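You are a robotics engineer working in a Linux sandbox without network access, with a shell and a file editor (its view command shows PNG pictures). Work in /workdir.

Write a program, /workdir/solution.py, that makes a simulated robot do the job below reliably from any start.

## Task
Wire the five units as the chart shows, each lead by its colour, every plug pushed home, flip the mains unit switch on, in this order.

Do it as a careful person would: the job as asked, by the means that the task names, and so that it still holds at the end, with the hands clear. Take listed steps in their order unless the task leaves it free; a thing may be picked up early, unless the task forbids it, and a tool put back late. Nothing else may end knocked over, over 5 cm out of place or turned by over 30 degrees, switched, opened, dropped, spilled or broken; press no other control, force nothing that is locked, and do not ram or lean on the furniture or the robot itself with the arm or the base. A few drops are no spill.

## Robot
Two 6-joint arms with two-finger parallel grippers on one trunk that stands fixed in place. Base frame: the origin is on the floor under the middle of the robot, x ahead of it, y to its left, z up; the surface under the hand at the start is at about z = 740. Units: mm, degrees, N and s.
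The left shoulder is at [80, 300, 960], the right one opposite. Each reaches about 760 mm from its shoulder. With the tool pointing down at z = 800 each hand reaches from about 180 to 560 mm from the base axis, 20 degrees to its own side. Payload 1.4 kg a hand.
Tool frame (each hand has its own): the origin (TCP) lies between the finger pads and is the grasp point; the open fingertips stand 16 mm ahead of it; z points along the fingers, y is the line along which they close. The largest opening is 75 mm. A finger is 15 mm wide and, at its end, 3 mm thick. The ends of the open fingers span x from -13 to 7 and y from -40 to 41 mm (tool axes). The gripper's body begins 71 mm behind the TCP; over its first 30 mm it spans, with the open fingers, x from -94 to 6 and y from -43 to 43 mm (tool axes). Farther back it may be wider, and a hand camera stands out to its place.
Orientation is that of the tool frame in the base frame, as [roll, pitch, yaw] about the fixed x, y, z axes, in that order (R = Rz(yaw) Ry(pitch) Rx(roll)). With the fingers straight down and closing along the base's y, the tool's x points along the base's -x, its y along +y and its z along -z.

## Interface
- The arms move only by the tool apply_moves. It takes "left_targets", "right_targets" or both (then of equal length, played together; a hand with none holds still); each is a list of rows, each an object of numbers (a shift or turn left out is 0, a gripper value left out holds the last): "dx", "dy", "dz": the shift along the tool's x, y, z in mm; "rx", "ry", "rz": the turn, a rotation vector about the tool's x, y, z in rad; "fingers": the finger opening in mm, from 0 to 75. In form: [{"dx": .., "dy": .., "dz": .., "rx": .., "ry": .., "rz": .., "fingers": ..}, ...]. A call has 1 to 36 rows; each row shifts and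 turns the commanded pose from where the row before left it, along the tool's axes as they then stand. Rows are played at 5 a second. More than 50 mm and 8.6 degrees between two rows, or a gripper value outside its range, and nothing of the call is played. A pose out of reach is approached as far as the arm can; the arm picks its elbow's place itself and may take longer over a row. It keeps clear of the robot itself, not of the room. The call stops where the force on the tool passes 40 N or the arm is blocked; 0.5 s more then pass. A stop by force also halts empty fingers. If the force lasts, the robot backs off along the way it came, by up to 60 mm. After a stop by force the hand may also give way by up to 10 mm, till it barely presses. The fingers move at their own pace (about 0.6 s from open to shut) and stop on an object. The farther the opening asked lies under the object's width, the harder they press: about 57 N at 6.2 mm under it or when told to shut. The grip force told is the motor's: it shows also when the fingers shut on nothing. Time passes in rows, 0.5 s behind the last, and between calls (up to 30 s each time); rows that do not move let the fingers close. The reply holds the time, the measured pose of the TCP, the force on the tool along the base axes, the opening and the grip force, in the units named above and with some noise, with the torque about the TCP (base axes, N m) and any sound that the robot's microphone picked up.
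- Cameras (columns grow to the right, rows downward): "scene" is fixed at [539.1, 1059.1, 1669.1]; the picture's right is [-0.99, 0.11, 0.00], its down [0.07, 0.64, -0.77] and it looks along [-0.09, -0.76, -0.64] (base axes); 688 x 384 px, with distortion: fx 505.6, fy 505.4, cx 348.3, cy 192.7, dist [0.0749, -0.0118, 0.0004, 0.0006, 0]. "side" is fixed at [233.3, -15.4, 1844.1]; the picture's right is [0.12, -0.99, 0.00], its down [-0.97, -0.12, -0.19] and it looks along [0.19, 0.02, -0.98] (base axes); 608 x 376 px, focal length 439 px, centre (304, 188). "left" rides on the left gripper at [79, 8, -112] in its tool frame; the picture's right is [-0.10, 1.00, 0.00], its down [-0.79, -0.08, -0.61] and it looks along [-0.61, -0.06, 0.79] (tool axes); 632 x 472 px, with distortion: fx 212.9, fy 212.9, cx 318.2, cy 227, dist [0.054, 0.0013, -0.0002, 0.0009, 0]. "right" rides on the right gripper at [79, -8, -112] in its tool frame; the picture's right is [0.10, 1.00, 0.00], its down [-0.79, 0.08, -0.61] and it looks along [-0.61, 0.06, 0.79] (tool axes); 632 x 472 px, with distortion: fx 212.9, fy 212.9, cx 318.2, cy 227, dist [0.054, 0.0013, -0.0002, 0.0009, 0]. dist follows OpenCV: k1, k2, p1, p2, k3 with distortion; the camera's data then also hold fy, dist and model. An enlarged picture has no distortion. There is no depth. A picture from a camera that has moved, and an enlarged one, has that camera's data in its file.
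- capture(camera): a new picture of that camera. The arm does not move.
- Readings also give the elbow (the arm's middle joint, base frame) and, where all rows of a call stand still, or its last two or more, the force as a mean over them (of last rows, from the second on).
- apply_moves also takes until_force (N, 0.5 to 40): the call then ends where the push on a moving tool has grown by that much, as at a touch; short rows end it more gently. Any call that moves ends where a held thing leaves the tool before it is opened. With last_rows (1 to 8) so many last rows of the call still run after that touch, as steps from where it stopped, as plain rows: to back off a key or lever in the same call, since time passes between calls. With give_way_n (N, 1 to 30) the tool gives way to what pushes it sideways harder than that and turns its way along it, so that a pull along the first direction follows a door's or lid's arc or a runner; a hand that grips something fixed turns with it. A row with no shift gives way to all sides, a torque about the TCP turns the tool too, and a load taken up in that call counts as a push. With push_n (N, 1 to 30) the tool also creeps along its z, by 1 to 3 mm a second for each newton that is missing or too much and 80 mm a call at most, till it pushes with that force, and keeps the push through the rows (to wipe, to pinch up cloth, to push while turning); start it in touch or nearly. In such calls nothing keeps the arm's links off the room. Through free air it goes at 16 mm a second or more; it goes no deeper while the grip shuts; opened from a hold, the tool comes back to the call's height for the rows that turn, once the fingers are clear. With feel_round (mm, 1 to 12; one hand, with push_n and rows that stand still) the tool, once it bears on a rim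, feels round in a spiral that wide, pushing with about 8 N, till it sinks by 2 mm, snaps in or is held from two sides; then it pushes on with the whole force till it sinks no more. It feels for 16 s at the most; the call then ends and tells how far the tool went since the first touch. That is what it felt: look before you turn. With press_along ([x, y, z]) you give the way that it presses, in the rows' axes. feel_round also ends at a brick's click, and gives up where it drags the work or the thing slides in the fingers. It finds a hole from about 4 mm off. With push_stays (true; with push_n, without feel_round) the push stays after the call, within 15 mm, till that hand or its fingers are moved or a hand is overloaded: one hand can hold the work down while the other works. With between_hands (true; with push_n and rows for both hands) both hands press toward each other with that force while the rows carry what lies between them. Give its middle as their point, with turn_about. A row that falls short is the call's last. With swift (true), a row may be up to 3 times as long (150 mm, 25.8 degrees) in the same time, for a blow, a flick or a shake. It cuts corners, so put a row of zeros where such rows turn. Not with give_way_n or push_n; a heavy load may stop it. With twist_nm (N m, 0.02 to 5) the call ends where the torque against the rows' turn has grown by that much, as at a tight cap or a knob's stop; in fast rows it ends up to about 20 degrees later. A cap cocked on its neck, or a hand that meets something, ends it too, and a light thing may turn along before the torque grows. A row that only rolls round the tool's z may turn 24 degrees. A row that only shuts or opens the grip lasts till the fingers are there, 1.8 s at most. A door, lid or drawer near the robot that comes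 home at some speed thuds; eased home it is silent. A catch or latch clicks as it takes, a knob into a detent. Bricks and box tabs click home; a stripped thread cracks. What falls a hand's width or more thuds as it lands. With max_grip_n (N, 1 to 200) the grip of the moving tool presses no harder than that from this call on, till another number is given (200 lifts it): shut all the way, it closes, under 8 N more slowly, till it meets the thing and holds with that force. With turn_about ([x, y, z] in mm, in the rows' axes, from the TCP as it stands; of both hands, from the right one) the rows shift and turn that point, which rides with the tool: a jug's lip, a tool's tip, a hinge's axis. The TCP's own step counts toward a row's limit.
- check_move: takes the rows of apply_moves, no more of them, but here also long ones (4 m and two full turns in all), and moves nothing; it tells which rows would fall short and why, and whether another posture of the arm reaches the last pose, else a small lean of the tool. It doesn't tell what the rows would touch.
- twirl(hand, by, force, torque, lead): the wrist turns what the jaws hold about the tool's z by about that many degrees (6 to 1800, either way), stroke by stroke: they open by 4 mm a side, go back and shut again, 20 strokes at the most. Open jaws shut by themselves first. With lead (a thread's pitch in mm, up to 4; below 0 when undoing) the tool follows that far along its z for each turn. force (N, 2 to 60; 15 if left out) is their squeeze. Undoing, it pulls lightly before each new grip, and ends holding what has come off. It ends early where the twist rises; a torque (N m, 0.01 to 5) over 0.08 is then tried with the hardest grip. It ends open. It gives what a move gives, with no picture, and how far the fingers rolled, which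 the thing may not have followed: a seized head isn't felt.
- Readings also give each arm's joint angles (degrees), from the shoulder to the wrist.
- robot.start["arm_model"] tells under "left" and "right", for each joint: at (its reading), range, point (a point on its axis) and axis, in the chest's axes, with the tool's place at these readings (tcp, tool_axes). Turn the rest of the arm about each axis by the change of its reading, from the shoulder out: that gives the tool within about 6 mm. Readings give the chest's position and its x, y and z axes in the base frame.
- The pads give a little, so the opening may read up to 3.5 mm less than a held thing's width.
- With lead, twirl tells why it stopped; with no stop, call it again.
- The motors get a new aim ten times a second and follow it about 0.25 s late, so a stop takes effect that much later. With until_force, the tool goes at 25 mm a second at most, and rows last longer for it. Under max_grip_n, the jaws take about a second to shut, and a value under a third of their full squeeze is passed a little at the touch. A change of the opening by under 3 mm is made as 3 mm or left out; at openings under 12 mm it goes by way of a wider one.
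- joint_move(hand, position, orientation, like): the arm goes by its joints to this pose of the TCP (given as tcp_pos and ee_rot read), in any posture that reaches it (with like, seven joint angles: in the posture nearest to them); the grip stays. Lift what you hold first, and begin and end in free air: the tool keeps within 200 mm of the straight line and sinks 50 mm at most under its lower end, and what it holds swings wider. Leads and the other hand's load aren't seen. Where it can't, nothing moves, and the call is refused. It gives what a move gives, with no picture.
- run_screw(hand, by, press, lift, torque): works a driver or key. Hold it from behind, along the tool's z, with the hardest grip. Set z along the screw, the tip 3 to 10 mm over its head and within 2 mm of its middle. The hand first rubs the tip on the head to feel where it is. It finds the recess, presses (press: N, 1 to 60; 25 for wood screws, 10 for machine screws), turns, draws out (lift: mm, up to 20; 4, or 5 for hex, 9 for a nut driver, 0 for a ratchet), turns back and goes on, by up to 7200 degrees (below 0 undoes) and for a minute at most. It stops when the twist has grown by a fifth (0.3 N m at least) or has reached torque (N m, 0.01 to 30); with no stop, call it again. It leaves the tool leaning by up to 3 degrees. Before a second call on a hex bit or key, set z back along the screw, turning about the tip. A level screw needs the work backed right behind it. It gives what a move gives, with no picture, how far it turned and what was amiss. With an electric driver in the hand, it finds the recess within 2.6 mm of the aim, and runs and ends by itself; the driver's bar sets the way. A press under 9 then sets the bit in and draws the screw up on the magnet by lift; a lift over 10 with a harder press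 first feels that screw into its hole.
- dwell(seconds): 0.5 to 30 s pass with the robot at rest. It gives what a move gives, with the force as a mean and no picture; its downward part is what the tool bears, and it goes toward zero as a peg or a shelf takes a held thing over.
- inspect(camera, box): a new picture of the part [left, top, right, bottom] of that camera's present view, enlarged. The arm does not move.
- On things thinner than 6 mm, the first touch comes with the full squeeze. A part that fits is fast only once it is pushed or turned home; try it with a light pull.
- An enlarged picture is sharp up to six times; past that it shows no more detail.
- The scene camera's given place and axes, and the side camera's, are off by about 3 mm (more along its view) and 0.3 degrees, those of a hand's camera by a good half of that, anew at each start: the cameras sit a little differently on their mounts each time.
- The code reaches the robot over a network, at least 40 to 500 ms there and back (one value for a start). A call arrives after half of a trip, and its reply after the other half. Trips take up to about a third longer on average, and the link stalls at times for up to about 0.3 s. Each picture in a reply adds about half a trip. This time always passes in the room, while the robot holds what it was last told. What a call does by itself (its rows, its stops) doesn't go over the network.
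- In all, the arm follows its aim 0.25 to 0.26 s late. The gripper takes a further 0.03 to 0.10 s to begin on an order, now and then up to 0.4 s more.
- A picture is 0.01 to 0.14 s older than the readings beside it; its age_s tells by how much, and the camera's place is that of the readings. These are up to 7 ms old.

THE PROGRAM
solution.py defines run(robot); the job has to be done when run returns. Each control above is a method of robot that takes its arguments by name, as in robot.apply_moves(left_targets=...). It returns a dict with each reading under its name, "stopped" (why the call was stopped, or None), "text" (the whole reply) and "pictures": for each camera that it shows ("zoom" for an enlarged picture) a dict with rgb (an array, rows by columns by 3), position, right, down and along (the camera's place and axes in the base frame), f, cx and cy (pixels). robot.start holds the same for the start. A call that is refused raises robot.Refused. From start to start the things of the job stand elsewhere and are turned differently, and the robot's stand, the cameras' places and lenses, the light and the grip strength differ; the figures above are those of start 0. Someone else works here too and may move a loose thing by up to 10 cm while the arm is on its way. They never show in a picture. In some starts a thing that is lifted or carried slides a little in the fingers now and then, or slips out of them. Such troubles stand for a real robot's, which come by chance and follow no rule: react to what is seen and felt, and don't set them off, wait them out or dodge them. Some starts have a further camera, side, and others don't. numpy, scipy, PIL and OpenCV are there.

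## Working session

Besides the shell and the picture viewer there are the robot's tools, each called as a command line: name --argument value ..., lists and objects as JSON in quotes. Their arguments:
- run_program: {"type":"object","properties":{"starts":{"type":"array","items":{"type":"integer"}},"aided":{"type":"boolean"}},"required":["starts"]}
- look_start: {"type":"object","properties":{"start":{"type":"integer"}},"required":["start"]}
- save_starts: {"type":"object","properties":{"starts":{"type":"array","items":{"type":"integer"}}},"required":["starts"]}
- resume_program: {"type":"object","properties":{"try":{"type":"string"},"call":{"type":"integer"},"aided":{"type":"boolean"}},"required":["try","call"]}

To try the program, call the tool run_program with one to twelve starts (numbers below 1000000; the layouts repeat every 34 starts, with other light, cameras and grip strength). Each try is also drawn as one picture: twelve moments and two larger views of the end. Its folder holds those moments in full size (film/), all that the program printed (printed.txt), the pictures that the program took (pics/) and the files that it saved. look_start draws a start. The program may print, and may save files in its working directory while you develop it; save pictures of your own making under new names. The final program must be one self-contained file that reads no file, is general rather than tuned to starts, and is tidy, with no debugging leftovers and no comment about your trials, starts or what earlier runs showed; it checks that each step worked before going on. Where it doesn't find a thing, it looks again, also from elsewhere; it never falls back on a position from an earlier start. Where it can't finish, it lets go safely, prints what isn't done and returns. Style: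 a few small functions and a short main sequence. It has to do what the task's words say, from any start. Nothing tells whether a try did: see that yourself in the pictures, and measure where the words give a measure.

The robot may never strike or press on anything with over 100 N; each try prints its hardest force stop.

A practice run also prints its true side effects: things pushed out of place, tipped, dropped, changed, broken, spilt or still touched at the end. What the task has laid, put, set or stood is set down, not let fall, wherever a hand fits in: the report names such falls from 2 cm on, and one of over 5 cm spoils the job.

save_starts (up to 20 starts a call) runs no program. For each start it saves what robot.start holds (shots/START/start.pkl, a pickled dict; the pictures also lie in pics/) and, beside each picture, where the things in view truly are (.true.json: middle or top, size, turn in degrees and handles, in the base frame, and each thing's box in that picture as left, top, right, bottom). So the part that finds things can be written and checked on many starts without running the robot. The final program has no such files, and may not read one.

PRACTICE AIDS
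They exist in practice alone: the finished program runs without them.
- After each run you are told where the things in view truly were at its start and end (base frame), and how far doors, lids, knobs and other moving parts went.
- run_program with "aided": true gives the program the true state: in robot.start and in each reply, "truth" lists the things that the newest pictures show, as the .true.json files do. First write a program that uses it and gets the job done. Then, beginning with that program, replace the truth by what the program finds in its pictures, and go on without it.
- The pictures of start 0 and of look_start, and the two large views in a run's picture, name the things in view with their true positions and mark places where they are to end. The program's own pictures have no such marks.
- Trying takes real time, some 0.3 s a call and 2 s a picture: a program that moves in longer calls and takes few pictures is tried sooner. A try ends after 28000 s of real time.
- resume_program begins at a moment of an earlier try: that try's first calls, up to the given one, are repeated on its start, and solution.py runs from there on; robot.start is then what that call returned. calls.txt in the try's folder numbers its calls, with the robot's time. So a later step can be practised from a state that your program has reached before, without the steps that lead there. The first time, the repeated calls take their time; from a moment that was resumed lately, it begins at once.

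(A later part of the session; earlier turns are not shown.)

```bash
cd /workdir; cat src/e_plan.py src/f_job.py
```

```text
# ---------------------------------------------------------------- planning

OPENING = 26.0
CARRY = 39.0  # how far a plug is lifted
LANE = 105.0  # how far before the units a plug is carried along them
REACH = {"yellow": 150, "green": 170, "white": 195, "red": 195, "blue": 270}  # slack between a lead's boots


def grasp(tilt, lean=0, flip=0):
    """The tool's pose in the frame of a lying plug: leaning back and aside, a fingertip's corner at the table."""
    height = 0.5 - RADIUS + 6 * abs(np.sin(np.radians(tilt))) + 13 * abs(np.sin(np.radians(lean)))
    return shift(-1.5, 0, height) @ turn(z=180 * flip) @ turn(x=lean) @ turn(y=-tilt) @ frame(DOWN) @ shift(z=-16)


# Grips with what speaks against each: those that can push a plug in, and those that can move it on the table.
PUSH_GRIPS = [(grasp(40), 0), (grasp(46), 4), (grasp(34), 6)]
MOVE_GRIPS = [(grasp(tilt, lean, flip), abs(tilt - 20) / 8 + abs(lean) + 3 * flip)
              for tilt in (20, 40, 0, -18) for lean in (0, 14, -14, 28, -28) for flip in (0, 1)]


def hand_points():
    """Points on the fingers, the gripper's body, its camera and the wrist, in the tool's frame."""
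    parts = [corners(np.linspace(-94, 6, 5), np.linspace(-43, 43, 5), (-71, -100)),
             corners((64, 94), (-22, 0, 22), (-100, -135)), corners((-76, -12), (-32, 32), (-140, -200))]
    for z in np.linspace(16, -64, 11):
        front = np.interp(z, (-48, -42, -31, 16), (-93, -72, -50, -6))
        outer = OPENING / 2 + np.interp(z, (-50, -8, 16), (25, 7, 3))
        parts.append(corners(np.linspace(front, 6, 6), (-outer, outer), [z]))
    return np.concatenate(parts)


HAND = hand_points()


class Bench:
    """What is known of the table: the row of units, the filled sockets and what lies about."""

    def __init__(self, row):
        self.row, self.filled = row, set()
        self.loose = []  # (colour, pose)
        self.blanks = []  # (colour, pose) where a close look showed no plug
        self.maps = {}

    def free(self, colour):
        return sorted(set(CHART[colour]) - self.filled, key=SOCKETS.get)

    def doubt(self, colour, pose):
        """What speaks against a plug there: a close look showed none, or its own lead hangs down from a socket."""
        blank = any(name == colour and apart(pose, place) < 15 for name, place in self.blanks)
        seated = [self.mouth(socket) @ shift(-25, 0, -33) for socket in self.filled & set(CHART[colour])]
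        return blank + 0.4 * any(apart(pose, place) < 35 for place in seated)

    def mouth(self, socket):
        return self.row @ shift(0, SOCKETS[socket], SOCKET_Z)

    def boxes(self):
        """What the hands keep off, in the row's frame: the units, what stands on them and the seated plugs."""
        tops = [[(12, y - 30, 0), (depth - 8, y + 30, top + 24)] for y, _, depth, top, _ in UNITS.values()]
        plugs = [np.array([(-42, -8, -8), (0, 8, 8)]) + (0, SOCKETS[name], SOCKET_Z) for name in self.filled]
        return np.array([*UNIT_BOXES, *tops, *plugs])

    def clearance(self, poses):
        """For each pose of the tool, how far the hand stays off those boxes, the trunk, the side wall and the chart."""
        points, boxes = apply_all(inv(self.row) @ poses, HAND)[:, :, None], self.boxes()
        off_boxes = np.maximum(boxes[:, 0] - points, points - boxes[:, 1]).max(-1).min((1, 2))
        off_walls = np.minimum(points[..., 1] + 620, 125 - points[..., 0]).min((1, 2))
        return np.minimum.reduce([off_boxes, off_walls, apply_all(poses, HAND)[..., 0].min(1) - 110])

    def clutter(self, points, colour):
        """How much of these points is covered by leads of other colours."""
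        cells = ((points[..., 1::-1] - MAP[0, 0, 1::-1]) / MAP_STEP)
        return sample(sum(image for name, image in self.maps.items() if name != colour), cells).mean(-1)

    def route(self, start, end):
        """The poses that a plug is carried through: up, out to the lane before the units, along it and in."""
        def lifted(pose, lane):
            back = max(0.0, (inv(self.row) @ pose)[0, 3] + LANE) if lane else 0.0
            return shift(*(-back * self.row[:2, 0]), self.row[2, 3] + RADIUS + CARRY - pose[2, 3]) @ pose
        return [lifted(start, False), lifted(start, True), lifted(end, True), lifted(end, False), end]

    def fits(self, arm, poses):
        """For each pose of the tool, whether the arm gets there with room to spare."""
        across = np.minimum(poses[:, 1, 3] * arm.side, apply_all(poses, arm.wrist[None])[:, 0, 1] * arm.side)
        good = (arm.leeway(poses) > 7) & (across > -190)
        if good.any():
            good[good] = self.clearance(poses[good]) > 5
        return good

    def passable(self, arm, grip, start, end):
        """Whether the arm can take a plug with this grip and carry it from start to end."""
        stops = [shift(z=110) @ start, start, *self.route(start, end)]
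        return self.fits(arm, np.array(through(stops, 25)) @ grip).all()


def before(mouth, colour, distance):
    """A plug's pose with its tip that far before a socket's mouth."""
    return mouth @ shift(-distance - PIN[colour] - SHOULDER)


def socket_for(bench, colour, plug):
    """The free socket for a plug, so that the two ends of its lead need not cross."""
    free = bench.free(colour)
    others = [pose for name, pose in bench.loose if name == colour and pose is not plug]
    divide = others[0][1, 3] if others else np.mean([bench.mouth(name)[1, 3] for name in free])
    return free[-1] if plug[1, 3] > divide else free[0]


def pushers(bench, arms, colour, socket):
    """The arms and grips that can push a plug into this socket, the best first."""
    mouth = bench.mouth(socket)
    poses = np.array([before(mouth, colour, distance) for distance in (70, -PIN[colour])])
    options = [(cost - arm.side * mouth[1, 3] / 20, arm, grip) for arm in arms for grip, cost in PUSH_GRIPS
               if arm.leeway(poses @ grip).min() > 7 and arm.side * mouth[1, 3] > -110]
    return [option[1:] for option in sorted(options, key=lambda option: option[0])]


def plan_direct(bench, arms, colour, plug, socket):
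    """An arm and a grip that take the plug from where it lies to its socket, or None."""
    end = before(bench.mouth(socket), colour, 25)
    for arm, grip in pushers(bench, arms, colour, socket):
        if bench.passable(arm, grip, plug, end):
            return arm, grip
    return None


def plan_move(bench, arms, colour, plug, socket):
    """An arm, a grip and a spot to lay the plug on so that it is easier to plug in from there, or None."""
    mouth = bench.mouth(socket)
    across = np.r_[mouth[1, 3] + np.arange(-240, 241, 40), plug[1, 3] + np.arange(-40, 41, 40)]
    places = corners(mouth[0, 3] - np.arange(85, 240, 30), across, np.arange(-120, 121, 20))
    spots = flat_poses(places) @ shift(z=RADIUS)
    cost = (norm(spots[:, :2, 3] - plug[:2, 3], axis=1) / 12 + norm(spots[:, :2, 3] - mouth[:2, 3], axis=1) / 10
            + abs(places[:, 2]) / 5 + 120 * bench.clutter(apply_all(spots, FOOTPRINT), colour))
    ready = np.zeros(len(spots), bool)
    for arm, grip in pushers(bench, arms, colour, socket):
        ready |= np.min([arm.leeway(spots @ turn(z=swing) @ grip) for swing in (-25, 25)], 0) > 7
    cost += 60 * ~ready
    for anchor in set(CHART[colour]) & bench.filled:
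        boots = apply_all(spots, np.array([(-23.0, 0, 0)]))[:, 0]
        cost += 3 * np.maximum(0, norm(boots - apply(bench.mouth(anchor), (-36, 0, 0)), axis=1) - REACH[colour])
    options = []
    for arm, (grip, dislike) in itertools.product(arms, MOVE_GRIPS):
        if bench.fits(arm, np.array([shift(z=z) @ plug @ grip for z in (0, 40, 110)])).all():
            good = np.flatnonzero(arm.leeway(spots @ grip) > 7)
            options += [(cost[k] + dislike, arm, grip, spots[k]) for k in good[np.argsort(cost[good])[:25]]]
    for _, arm, grip, spot in sorted(options, key=lambda option: option[0]):
        if bench.passable(arm, grip, plug, spot):
            return arm, grip, spot
    return None


FOOTPRINT = corners(np.arange(-30.0, 41, 5), np.arange(-20, 21, 4), [0])


# ---------------------------------------------------------------- looking over the table

# Places of a hand: x, y (to its own side), z, and how far it leans back.
LOOKOUTS = [(260, 210, 1017, 12), (330, 120, 980, 5), (250, 390, 1000, 8), (370, 260, 950, 0)]
PARK = (280, 390, 990, 10)


class Trouble(Exception):
    """A step did not work out."""


def station(arm, x, y, z, tilt):
    return shift(x, y * arm.side, z) @ turn(y=-tilt) @ frame(DOWN)


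def look_over(arm, lookout):
    """The whole picture from a lookout, and its middle enlarged."""
    arm.travel(station(arm, *lookout))
    if arm.opening > 3:
        arm.grip(0)
    views = [arm.look(), arm.zoom(apply(arm.pose, (0, 0, 280)), 2)]
    arm.hide_in(*views)
    return views


def find_row(arms):
    """The row's pose, from where each hand's camera finds itself against the row."""
    for lookout in LOOKOUTS:
        sights = [look_over(arm, lookout) for arm in arms]
        guess = guess_row([views[0] for views in sights])
        fits = [sight_row(views, guess, doubt=20) for views in sights]
        note("row", [round(share, 2) for _, share in fits])
        if min(share for _, share in fits) > 0.8:
            read = np.array([arm.pose[:2, 3] @ (1, 1j) for arm in arms])
            seen = np.array([(inv(row) @ arm.pose)[:2, 3] @ (1, 1j) for arm, (row, _) in zip(arms, fits)])
            yaw = np.angle((read[0] - read[1]) / (seen[0] - seen[1]))
            origin = read.mean() - seen.mean() * np.exp(1j * yaw)
            note("row", origin, np.degrees(yaw))
            return shift(origin.real, origin.imag, TABLE) @ turn(z=np.degrees(yaw))
    raise Trouble("the units were not found")


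def survey(bench, arms, lookout):
    """Note where the leads and their loose plugs lie now."""
    found, bench.maps = {colour: [] for colour in CHART}, dict.fromkeys(CHART, 0)
    for arm in arms:
        tag(arm, "survey", set(bench.filled), bench.row)
        views = look_over(arm, lookout)
        row, share = sight_row(views, bench.row)
        for view in views:
            view.move(bench.row @ inv(row) if share > 0.7 else np.eye(4))
            for box in bench.boxes():
                view.hide(apply(bench.row, corners(*box.T)))
        maps = {colour: image * (MAP[..., 1] * arm.side > -110) for colour, image in colour_maps(views)[0].items()}
        for colour, image in maps.items():
            bench.maps[colour] = np.maximum(bench.maps[colour], image)
            found[colour] += [(score - bench.doubt(colour, pose), pose)
                              for score, pose in plug_candidates(image, sum(maps.values()) - image)
                              if pose[1, 3] * arm.side > -70]
    bench.loose = [(colour, pose) for colour in CHART
                   for score, pose in best_plugs(found[colour], len(bench.free(colour))) if score > 1.0]
    note_survey(bench, arms, found)


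# ---------------------------------------------------------------- handling a plug

def holds(arm):
    return 11.3 < arm.opening < 15.5


def make_room(arms, arm, poses):
    """Take the other arm aside if this one is to come near the middle."""
    if min(apply(pose, point)[1] * arm.side for pose in poses for point in (arm.wrist, (0, 0, 0))) < 90:
        other = arms[arm is arms[0]]
        other.travel(station(other, *PARK))


def hover(arm, colour, plug, grip):
    """Bring the open hand over a plug. Gives the plug's pose as the hand's camera sees it, or None."""
    tag(arm, "hover", colour, plug, grip)
    arm.travel(shift(z=110) @ plug @ grip)
    arm.settle(shift(z=36) @ plug @ grip, fingers=OPENING)
    expected = shift(z=-5) @ plug
    seen, share = sight_plug(arm.zoom(expected[:3, 3], 4), colour, expected, (10, 10, 5, 5, 3, 8), (1.5, 0.9, 0.55, 0.3))
    note("hover", round(share, 2), d6(gap(seen, plug)))
    return shift(*seen[:3, 3]) @ turn(z=heading(seen)) if share > 0.6 else None


def take(arm, goal):
    """Come down round a plug and grip it."""
    tag(arm, "take")
    over = shift(z=22) @ goal
    arm.play(line(arm.aim, over, 10) + arm.shake([over] * 8, 1.0, 0.3) + line(over, shift(z=-11) @ goal, 4))
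    miss = gap(arm.pose, goal)
    arm.grip(0)
    note("take", d6(miss), arm.opening)
    if not holds(arm):
        raise Trouble("the fingers did not close on the plug")


def sight_held(arm, colour, grip):
    """The pose, in the tool's frame, of a plug that has just been gripped."""
    tag(arm, "held", colour, grip)
    expected = arm.pose @ inv(grip)
    plug, share = sight_plug(arm.zoom(apply(expected, (15, 0, 0)), 4), colour, expected, (3, 1.5, 2, 5, 3, 1.5), FINE)
    note("held", round(share, 2), d6(gap(inv(expected) @ plug, np.eye(4))).round(1))
    return inv(arm.pose) @ plug


FINE = (0.5, 0.35, 0.25, 0.18)


def carry(arm, stops):
    """Carry the plug through these poses of the tool."""
    tag(arm, "carry")
    arm.play(through([arm.aim, *stops], 14))
    if arm.stopped or not holds(arm):
        raise Trouble("the plug was lost or held back on its way")


def let_go(arm, back=0):
    """Open the fingers and rise."""
    arm.grip(OPENING)
    arm.glide(shift(-back, 0, 50) @ arm.aim, 12)
    arm.glide(shift(-back, 0, 55) @ arm.aim, 30)


def set_down(arm, goal):
    tag(arm, "set down")
    arm.glide(shift(z=-14) @ goal, 6)
    let_go(arm)


def sight_fit(bench, arm, colour, socket, mouth, held):
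    """Look at the socket and at the plug in the hand. Gives the socket's mouth as seen, the plug in the tool's frame
    and the tool's pose at which the plug's tip just enters."""
    tag(arm, "fit", colour, socket, mouth, held)
    whole, near = arm.look(), arm.zoom(apply(arm.pose @ held, (15, 0, 0)), 4)
    plug, plug_share = fit_edges([near], plug_shape(colour), *[arm.pose @ held] * 2, (0.7, 0.5, 0.5, 3, 1, 0.5), (5, 3, 3))
    other, other_share = sight_plug(near, colour, arm.pose @ held, (3, 1, 2, 5, 5, 1), FINE)
    if other_share > plug_share + 0.15:
        note("slid", plug_share, other_share)
        plug, plug_share = other, other_share
    arm.hide_in(whole, near)
    for view in (whole, near):
        view.hide(apply(plug, corners((-40, SHOULDER), (-8, 8), (-8, 8))))
        view.hide(apply(plug, corners((0, SHOULDER + PIN[colour]), (-4, 4), (-4, 4))))
    mouth, share = sight_row([whole, near], mouth, (0, SOCKETS[socket], SOCKET_Z), doubt=5)
    note_fit(bench, arm, colour, socket, mouth, held, plug, plug_share, share)
    if share < 0.5 or plug_share < 0.3:
        raise Trouble("the plug or its socket was not seen")
    held = inv(arm.pose) @ plug
    way = gap(before(mouth, colour, 0) @ inv(held), arm.pose)
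    way[:3] = bench.row[:3, :3] @ mouth[:3, :3].T @ way[:3]
    return mouth, held, moved(arm.pose, way)


def press(arm, bases, point, push, peak=None):
    """Push on a point of the tool while wiggling through these poses, with a short peak (N) on top if one is given."""
    poses = [arm.pressing(base, apply(base, point), push) for base in bases]
    if peak:
        poses[1:-2] = [arm.pressing(base, apply(base, point), push * peak / norm(push)) for base in bases[1:-2]]
    arm.play(arm.shake(poses[:-1], 0.9, 0.7) + poses[-1:])


def advance(arm, start, axis, force):
    """How far the tool has gone along the axis, without what the arm gives under that force."""
    return (arm.pose - start)[:3, 3] @ axis - 0.25 * force * (not arm.stopped)


def feel_in(arm, entry, axis, tip, wide):
    """Rub the pin over its socket's mouth, then push. Gives whether it went in."""
    tag(arm, "feel")
    start, depths = moved(entry, arm.sag), [0]
    rub = np.interp(np.linspace(0, 4, 17), range(5), (0, -1, 0, 1, 0))
    for force, heights in ((3, [0] * 9), (3, rub * wide), (8, [0] * 7), (13, [0] * 7)):
        base = shift(*axis * depths[-1]) @ start
        press(arm, [shift(z=height) @ base for height in heights], tip, axis * force)
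        depths.append(advance(arm, entry, axis, force))
        note("  feel", force, round(depths[-1], 1), d6(gap(arm.pose, entry)).round(1), arm.force, arm.heard)
    return "snap" in arm.heard or depths[-1] - depths[1] > 2


def push_home(arm, axis, tip):
    """Push a pin that has entered ever harder, till it snaps home."""
    tag(arm, "push")
    start = arm.pose
    for peak in (18, 23, 27, 30, 30, 32):
        if "snap" in arm.heard or not holds(arm):
            break
        press(arm, [arm.pose] * 7, tip, axis * 15, peak)
        note("  push", peak, round(advance(arm, start, axis, 15), 1), d6(gap(arm.pose, start)).round(1), arm.force, arm.reply[arm.hand + "_wrist_torque"], arm.heard, (arm.stopped or "")[25:60])


def ease(arm):
    """Stop pushing."""
    arm.play([arm.pose])
    arm.play([arm.pose])


def plug_in(bench, arm, colour, socket, held):
    """Line the held plug up with its socket by sight and push it home."""
    mouth, axis = shift(z=-5) @ bench.mouth(socket), bench.row[:3, 0]
    entry = before(mouth, colour, 0) @ inv(held)
    arm.sag, arm.heard = np.zeros(6), ""
    for distances, aside, wide in (((22, 5), 0, 3), ((8, 5), 1.5, 6), ((8, 5), -1.5, 6)):
        for distance in distances:
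            arm.settle(shift(*-axis * distance) @ entry)
            note("  settle", d6(gap(arm.pose, shift(*-axis * distance) @ entry)).round(1))
            if not holds(arm):
                raise Trouble("the plug slipped out of the fingers")
            mouth, held, entry = sight_fit(bench, arm, colour, socket, mouth, held)
        tip = apply(held, (SHOULDER + PIN[colour], 0, 0))
        if feel_in(arm, shift(y=aside) @ entry, axis, tip, wide):
            push_home(arm, axis, tip)
            ease(arm)
            sight_fit(bench, arm, colour, socket, mouth, held)
            bench.filled.add(socket)
            note("HOME" if "snap" in arm.heard else "NO SNAP")
            return let_go(arm, 20)
        note("MISS")
        ease(arm)
        sight_fit(bench, arm, colour, socket, mouth, held)
    raise Trouble("the plug did not go in")


def recover(bench, arm):
    """Lay down what the hand holds, clear of the units, and rise."""
    tag(arm, "recover")
    if arm.opening > 2 and arm.reply[arm.hand + "_grip_force"] > 5:
        tips = apply(arm.pose, (0, 0, 16))
        back = np.clip(apply(inv(bench.row), tips)[0] + 90, 0, 90) if tips[2] > TABLE + 15 else 0
        arm.glide(shift(-back) @ arm.aim, 8)
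        arm.glide(shift(z=TABLE - 12 - tips[2]) @ arm.aim, 6)
    let_go(arm, 10)


def next_step(bench, arms):
    """The plug to handle next, those near the units and free of other leads first, and how: (colour, plug, socket,
    arm, grip, spot). With a spot, the plug is only laid there."""
    steps = []
    for colour, plug in bench.loose:
        socket = socket_for(bench, colour, plug)
        distance = -(inv(bench.row) @ plug)[0, 3]
        cost = distance - 300 * (len(bench.free(colour)) == 1) + 1500 * bench.clutter(apply(plug, FINGERPRINT)[None], colour)[0]
        direct = plan_direct(bench, arms, colour, plug, socket)
        steps.append((cost + 60 * (direct is None), colour, plug, socket, direct))
    for _, colour, plug, socket, direct in sorted(steps, key=lambda step: step[0]):
        plan = (*direct, None) if direct else plan_move(bench, arms, colour, plug, socket)
        if plan:
            return colour, plug, socket, *plan
    return None


FINGERPRINT = corners(np.arange(-12.0, 13, 3), np.arange(-15, 16, 3), [0])


def handle(bench, arms, colour, plug, socket, arm, grip, spot):
    """Take a plug and put it into its socket or on the spot."""
    end = before(bench.mouth(socket), colour, 25) if spot is None else spot
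    note("==", colour, plug[:2, 3], round(heading(plug)), socket, arm.hand, d6(gap(grip @ inv(frame(DOWN)), np.eye(4)))[3:],
         "" if spot is None else (spot[:2, 3], round(heading(spot))))
    make_room(arms, arm, [plug @ grip, end @ grip])
    seen = hover(arm, colour, plug, grip)
    if seen is None:
        bench.blanks.append((colour, plug))
        raise Trouble("the plug is not where it was seen")
    take(arm, seen @ grip)
    held = sight_held(arm, colour, grip) if spot is None else None
    carry(arm, [pose @ grip for pose in bench.route(seen, end)[:-1]])
    if spot is None:
        plug_in(bench, arm, colour, socket, held)
    else:
        set_down(arm, spot @ grip)


def wire(bench, arms):
    """Handle plug after plug, with a new look over the table before each."""
    misses = 0
    for _ in range(LIMIT):
        if len(bench.filled) == len(SOCKETS) or misses > 2 * len(LOOKOUTS):
            break
        survey(bench, arms, LOOKOUTS[misses % len(LOOKOUTS)])
        step = next_step(bench, arms)
        if step is None:
            misses += 1
            bench.blanks.clear()
            continue
        misses = 0
        try:
            handle(bench, arms, *step)
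        except Trouble as trouble:
            print(f"{step[0]} lead: {trouble}")
            recover(bench, step[3])
    if len(bench.filled) < len(SOCKETS):
        raise Trouble("no plug in " + ", ".join(sorted(set(SOCKETS) - bench.filled)))


LIMIT = 20

# ---------------------------------------------------------------- the switch

KNOB, THROW = (45.0, 0.0, 87.0), 9.0  # the middle of the knob's way in the row's frame; on is to the right


def sight_knob(bench, arm):
    """Look at the switch. Gives the middle of its way as the hand's camera sees it, and where along it the knob is."""
    tag(arm, "knob")
    middle = bench.row @ shift(*KNOB)
    arm.settle(shift(-45, 0, 35) @ middle @ grasp(42), fingers=40)
    views = [arm.look(), arm.zoom(middle[:3, 3], 3)]
    arm.hide_in(*views)
    seen, share = sight_row(views, middle, KNOB)
    across = np.arange(-24.0, 25)
    points = apply(seen, corners([-7], across, (-3, 0, 3)))
    red = sample(likeness(views[1].rgb, "red"), views[1].project(points)[None]).reshape(-1, 3).mean(1)
    note("knob", round(share, 2), red.sum(), red @ across / (red.sum() + 1e-6), d6(gap(seen, middle)))
    if share < 0.6 or red.sum() < 5:
        raise Trouble("the switch was not seen")
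    way = bench.row[:3, :3] @ seen[:3, :3].T @ (seen - arm.pose)[:3, 3]
    return frame(bench.row[:3, :3], arm.pose[:3, 3] + way), red @ across / red.sum()


def switch_on(bench, arms):
    """Grip the knob and push it over, ever harder, till it is seen at the end of its way."""
    middle, axis, grip = bench.row @ shift(*KNOB), -bench.row[:3, 1], grasp(42)
    arm = arms[int(middle[1, 3] < 0)]
    make_room(arms, arm, [middle @ grip])
    arm.travel(shift(-45, 0, 70) @ middle @ grip)
    for _ in range(4):
        middle, place = sight_knob(bench, arm)
        if place < 2 - THROW:
            return
        start = middle @ shift(y=place) @ grip
        over = shift(z=25) @ start
        arm.play(line(arm.aim, over, 15) + arm.shake([over] * 8, 1.0, 0.3) + line(over, shift(z=-6) @ start, 4))
        arm.grip(0)
        note("knob grip", d6(gap(arm.pose, start)), arm.opening)
        start, gone, arm.heard = arm.pose, 0, ""
        for peak in (5, 10, 15, 20, 25, 30) if 7 < arm.opening < 16 else ():
            press(arm, [shift(*axis * gone) @ start] * 7, (0, 0, 9), axis * min(peak, 15), peak)
            gone = advance(arm, start, axis, min(peak, 15))
            note("  ", peak, gone, d6(gap(arm.pose, start)).round(1), arm.force, arm.heard, arm.stopped)
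            if gone > place + THROW - 1:
                break
        ease(arm)
        arm.grip(40)
        arm.glide(shift(z=40) @ arm.aim, 12)
    raise Trouble("the switch is not on")


def main(robot):
    arms = [Arm(robot, "left"), Arm(robot, "right")]
    try:
        bench = Bench(find_row(arms))
        wire(bench, arms)
        switch_on(bench, arms)
        print("All plugs are home and the switch is on.")
    except Trouble as trouble:
        print(f"Not done: {trouble}.")
    for arm in arms:
        arm.travel(station(arm, *PARK))
```

```bash
cd /workdir; for f in dev dv ej sum fit hov pic ed; do echo "#### $f"; cat w/$f.py; done; ls runs/016_start0 | head -30; nproc; free -g
```

```text
#### dev
import time, pickle
np.set_printoptions(precision=2,suppress=True,linewidth=200)
LOG=[]
def d6(v): return np.asarray(v)*[1,1,1,57.3,57.3,57.3]
class Logged:
    """records every call"""
    def __init__(s,robot): s.r=robot; s.start=robot.start; s.Refused=robot.Refused; s.tag=''
    def __getattr__(s,n):
        def f(**k):
            r=getattr(s.r,n)(**k); c=dict(r)
            c['pictures']=pack(r)
            LOG.append(dict(call=n,args=k,tag=s.tag,reply=c))
            return r
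        return f
def pack(r): return {k:{**v,'rgb':cv2.imencode('.jpg',v['rgb'],[1,97,cv2.IMWRITE_JPEG_SAMPLING_FACTOR,cv2.IMWRITE_JPEG_SAMPLING_FACTOR_444])[1]} for k,v in r.get('pictures',{}).items()}
def save_log(robot):
    pickle.dump([dict(call='start',args={},tag='',reply={**robot.start,'pictures':pack(robot.start)})]+LOG,open('log.pkl','wb'))
def extra(r):
    return ' | '.join(l for l in r['text'].split('\n') if not l.startswith(('left','right','chest','clock')))
def show(tag,a):
    print(len(LOG),tag,a.reply['clock'],a.pose[:3,3],a.reply[a.hand+'_ee_rot'],'F',a.force,a.reply[a.hand+'_wrist_torque'],a.opening,a.stopped or '',extra(a.reply))
def run(robot):
    robot=Logged(robot); t0=time.time()
    try: main(robot)
    finally: save_log(robot); print('real',round(time.time()-t0))
#### dv
import sys; sys.path.insert(0,'/workdir/w')
from pio import *; from mont import mont; from tr import truth
np.set_printoptions(precision=2,suppress=True,linewidth=200)
for f in sorted(glob.glob('/workdir/src/*.py')): exec(compile(open(f).read(),f,'exec'))
def rpose(r,h): return frame(Rotation.from_euler('xyz',r[h+'_ee_rot'],degrees=True).as_matrix(),r[h+'_tcp_pos'])
def d6(v): return np.asarray(v)*[1,1,1,57.3,57.3,57.3]
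def draw(view,items,box=None,sc=1,text=''):
    im=cv2.resize(view.rgb[...,::-1],None,fx=sc,fy=sc,interpolation=cv2.INTER_CUBIC); im=(255*(im/255)**.8).astype(np.uint8)
    for shape,X,col in items:
        E,_=shape(apply(inv(X),view.eye)); P=apply(X,E); uv=view.project(P); uv=uv[view.shows(uv).all(1)]
        for a,b in (uv+.5)*sc-.5: cv2.line(im,tuple((a*16).astype(int).tolist()),tuple((b*16).astype(int).tolist()),col,1,cv2.LINE_AA,4)
    if box is not None: im=im[int(box[1]*sc):int(box[3]*sc),int(box[0]*sc):int(box[2]*sc)].copy()
    cv2.putText(im,text,(3,14),0,.5,(0,255,255),1,cv2.LINE_AA)
    return im
def views(L):
    last={}
    for i,l in enumerate(L):
        r=l['reply']
        if 'left_tcp_pos' in r: last=r
        if l['call'] in('capture','inspect'):
            h=l['args']['camera']; v=View(list(r['pictures'].values())[0]); v.i=i; v.tag=l['tag']; v.call=l['call']; v.hand=h; v.truth=r.get('truth'); v.last=last
            if h in('left','right'):
                v.tool=rpose(last,h); v.width=last[h+'_width']
            yield v
def mask(v):
    for p in hand_parts(v.width): v.hide(apply(v.tool,p))
    return v
def true_plug(t):
    c=t['name'].split()[0]
    return frame(rotm([0,0,np.radians(t['yaw']+90)]),t['centre'])@turn(y=90-t["tilt"])@shift(t['size'][2]/2-PIN[c]-13)
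def true_row(L):
    for l in L:
        for t in l['reply'].get('truth') or []:
            if 'switch' in t['name'] and t['now']<.5: return shift(t['centre'][0]-45,t['centre'][1]-8.5,740)
def fits(L):
    V=list(views(L))
    for a,b in zip(V,V[1:]):
        if a.tag and a.tag[0]=='fit' and a.call=='capture' and b.call=='inspect': yield a,b
class Fake:
    def __init__(s,L): s.start=L[0]['reply']
def aims(L):
    """yields (i, call, hand, aim, pose, arm) for each move"""
    R=Fake(L); arms={h:Arm(R,h) for h in('left','right')}
    for i,l in enumerate(L):
        a=l['args']; r=l['reply']
        if l['call']=='joint_move': h=a['hand']; arms[h].aim=frame(Rotation.from_euler('xyz',a['orientation'],degrees=True).as_matrix(),a['position'])
        elif l['call']=='apply_moves':
            h='left' if 'left_targets' in a else 'right'
            for row in a[h+'_targets']: arms[h].aim=arms[h].aim@nudge(np.array([row.get(k,0) for k in('dx','dy','dz','rx','ry','rz')],float))
        else: continue
        arms[h].read(r); yield i,l,arms[h]
#### ej


def clock():
    return next((l['reply']['clock'] for l in LOG[::-1] if 'clock' in l['reply']),0)
def note(*a):
    print(len(LOG),'t%.0f'%clock(),*[str(x).replace('np.float64','').replace('np.float32','') for x in a],flush=True)
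def tag(arm,*a): arm.robot.tag=a
def true_plugs(things):
    out=[]
    for t in things:
        if t['name'].endswith(' plug'):
            c=t['name'].split()[0]; P=frame(rotm([0,0,np.radians(t['yaw']+90)]),t['centre'])@shift(t['size'][2]/2-PIN[c]-13); out.append((c,P,t))
    return out
def note_survey(bench,arms,found):
    T=[p for l in LOG[-8:] for p in true_plugs(l['reply'].get('truth',[]) or []) if l['tag'][:1]==('survey',)]
    s=''
    for c in CHART:
        for k,(score,P) in enumerate(best_plugs(found[c],len(bench.free(c))+1)):
            s+=' %s%s(%.0f,%.0f|%.0f %.2f'%('' if k<len(bench.free(c)) else '~',c[0],*P[:2,3],heading(P),score)
            m=[Q for n,Q,t in T if n==c]
            if m and k<len(bench.free(c)):
                Q=min(m,key=lambda Q:apart(P,Q)); e=d6(gap(P,Q))
                if norm(e[:2])>10 or abs(e[5])>15 or abs(e[2])>3: s+=' !%.0f,%.0f,%.0f|%.0f'%(*e[:3],e[5])
            s+=')'
    note('survey',s)
def note_fit(bench,arm,colour,socket,mouth,held,plug,ps,share):
    T=[t for c,P,t in true_plugs(LOG[-1]['reply'].get('truth',[]) or []) if c==colour and t['centre'][2]>760]
    T=sorted(T,key=lambda t:abs(t['centre'][1]-bench.mouth(socket)[1,3]))[:1]
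    note('fit',round(ps,2),round(share,2),'tip',d6(gap(inv(mouth)@plug@shift(13+PIN[colour]),np.eye(4))).round(1),'dheld',d6(gap(inv(held)@inv(arm.pose)@plug,np.eye(4))).round(1),[(t['centre'],t['yaw'],t['tilt']) for t in T])
#### sum
import sys,re,glob
for d in sorted(sum((glob.glob('/workdir/runs/'+a+'*') for a in sys.argv[1:]),[])):
    print('##',d[-12:]); out=''
    for l in open(d+'/printed.txt'):
        p=l.split()
        if not p: continue
        if not p[0].isdigit():
            if not l.startswith(' '): out+=' <'+l.strip()[:70]+'>'
            continue
        k=p[2]
        if k=='==':
            m=re.match(r'.*== (\w+) \[(.*?)\] (\S+) (\w+) (\w+) \[(.*?)\](.*)',l); print(out) if out else 0
            out='%s %s %s/%s (%s|%s) g%s%s:'%(p[0],m[1][0],m[4],m[5][0],','.join(x.rstrip('.') for x in m[2].split()),m[3],','.join('%.0f'%float(x) for x in m[6].split()),' MOVE' if m[7].strip() else '')
        elif k=='hover': out+=' h'+p[3]
        elif k=='take': out+=' w'+p[-1]
        elif k=='held': out+=' H'+p[3]
        elif k=='fit': out+=' f%s/%s'%(p[3][1:],p[4][1:])
        elif k=='slid': out+=' SLID'
        elif k=='feel': out+=' '+p[4]+('*' if 'snap' in l else '')
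        elif k=='push': out+=' p%s:%s'%(p[3],p[4])+('*' if 'snap' in l else '')+('!' if 'blocked' in l or 'force' in l else '')
        elif k in('survey','settle','row'): pass
        else: out+=' '+' '.join(p[2:5])[:40]
    print(out)
#### fit
from dv import *
L=loadlog(sys.argv[1]); idx=[int(a) for a in sys.argv[2:]]; ROW=true_row(L); ims=[]
for whole,near in fits(L):
    if near.i not in idx: continue
    _,colour,socket,mouth,held=near.tag; org=(0,SOCKETS[socket],SOCKET_Z)
    plug,ps=sight_plug(near,colour,near.tool@held,(4,1.5,2.5,2,5,2),held=True)
    im=draw(near,[(plug_shape(colour),plug,(255,0,255))],text=f'{near.i} {ps:.2f} w{near.width}')
    mask(whole); mask(near)
    for view in (whole, near):
        view.hide(apply(plug, corners((-40, SHOULDER), (-8, 8), (-8, 8))))
    mouth,share=sight_row([whole,near],mouth,org,doubt=5)
    ts=[t for t in near.truth if t['name']==colour+' plug' and t['centre'][2]>760]; t=min(ts,key=lambda t:abs(t['centre'][1]-ROW[1,3]-org[1]))
    P=mouth@inv(ROW@shift(*org))@true_plug(t); near.hidden[:]=0
    print(near.i,t,d6(gap(inv(P)@plug,np.eye(4))))
    ims+=[im,draw(near,[(plug_shape(colour),P,(0,255,0)),(row_shape(org),mouth,(255,255,0))])]
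cv2.imwrite('w/m.png',mont([i[60:420,130:500] for i in ims],4))
#### hov
from dv import *
ims=[]
for a in sys.argv[1:]:
  run,*idx=a.split(','); L=loadlog(run); idx=[int(i) for i in idx]
  for v in views(L):
    if v.tag[:1]==('hover',) and v.call=='inspect' and any(0<=v.i-i<6 for i in idx):
        _,colour,plug,grip=v.tag; e=shift(z=-5)@plug
        seen,share=sight_plug(v,colour,e,(10,10,5,5,3,8),(1.5,.9,.55,.3))
        ts=[true_plug(t) for t in v.truth or [] if t['name']==colour+' plug']; T=min(ts,key=lambda T:apart(T,plug)) if ts else seen
        print(v.i,colour,round(share,2),'seen-true',d6(gap(seen,T)).round(1))
        ims.append(draw(v,[(plug_shape(colour),seen,(255,0,255))],sc=.6,text=f'{run} {v.i} {share:.2f}'))
cv2.imwrite('w/m.png',mont(ims,4))
#### pic
from dv import *
# pic.py run cols scale idx...   (log index of a capture/inspect)
L=loadlog(sys.argv[1]); cols=int(sys.argv[2]); sc=float(sys.argv[3]); idx=[int(a) for a in sys.argv[4:]]; V=list(views(L)); ims=[]
for i in idx:
    v=min(V,key=lambda v:(abs(v.i-i),v.i)); im=cv2.resize(v.rgb[::-1,::-1,::-1] if v.hand in('left','right') else v.rgb[...,::-1],None,fx=sc,fy=sc,interpolation=cv2.INTER_AREA if sc<1 else cv2.INTER_CUBIC); im=(255*(im/255)**.8).astype(np.uint8)
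    cv2.putText(im,f'{v.i} {v.hand} {v.tag[:1]}',(3,14),0,.5,(0,255,255),1,cv2.LINE_AA); ims.append(im)
cv2.imwrite('w/m.png',mont(ims,cols))
#### ed
import re
def sub(f,a,b):
    f='/workdir/src/'+f+'.py' if '/' not in f else f
    s=open(f).read(); assert s.count(a)==1,(f,a,s.count(a)); open(f,'w').write(s.replace(a,b))
def put(f,name,new):
    """replace a top-level def or a method"""
    f='/workdir/src/'+f+'.py' if '/' not in f else f
    s=open(f).read(); m=re.search(r'^( *)def '+name+r'\(.*\n(?:(?:\1 +.*)?\n)*',s,re.M); assert m,name
    old=m.group(0); tail=old[len(old.rstrip('\n')):]
    open(f,'w').write(s[:m.start()]+new.strip('\n')+tail+s[m.end():])
calls.txt
film
film.png
log.pkl
pics
printed.txt
solution.py
2
               total        used        free      shared  buff/cache   available
Mem:               3           0           3           0           0           3
Swap:              0           0           0
```

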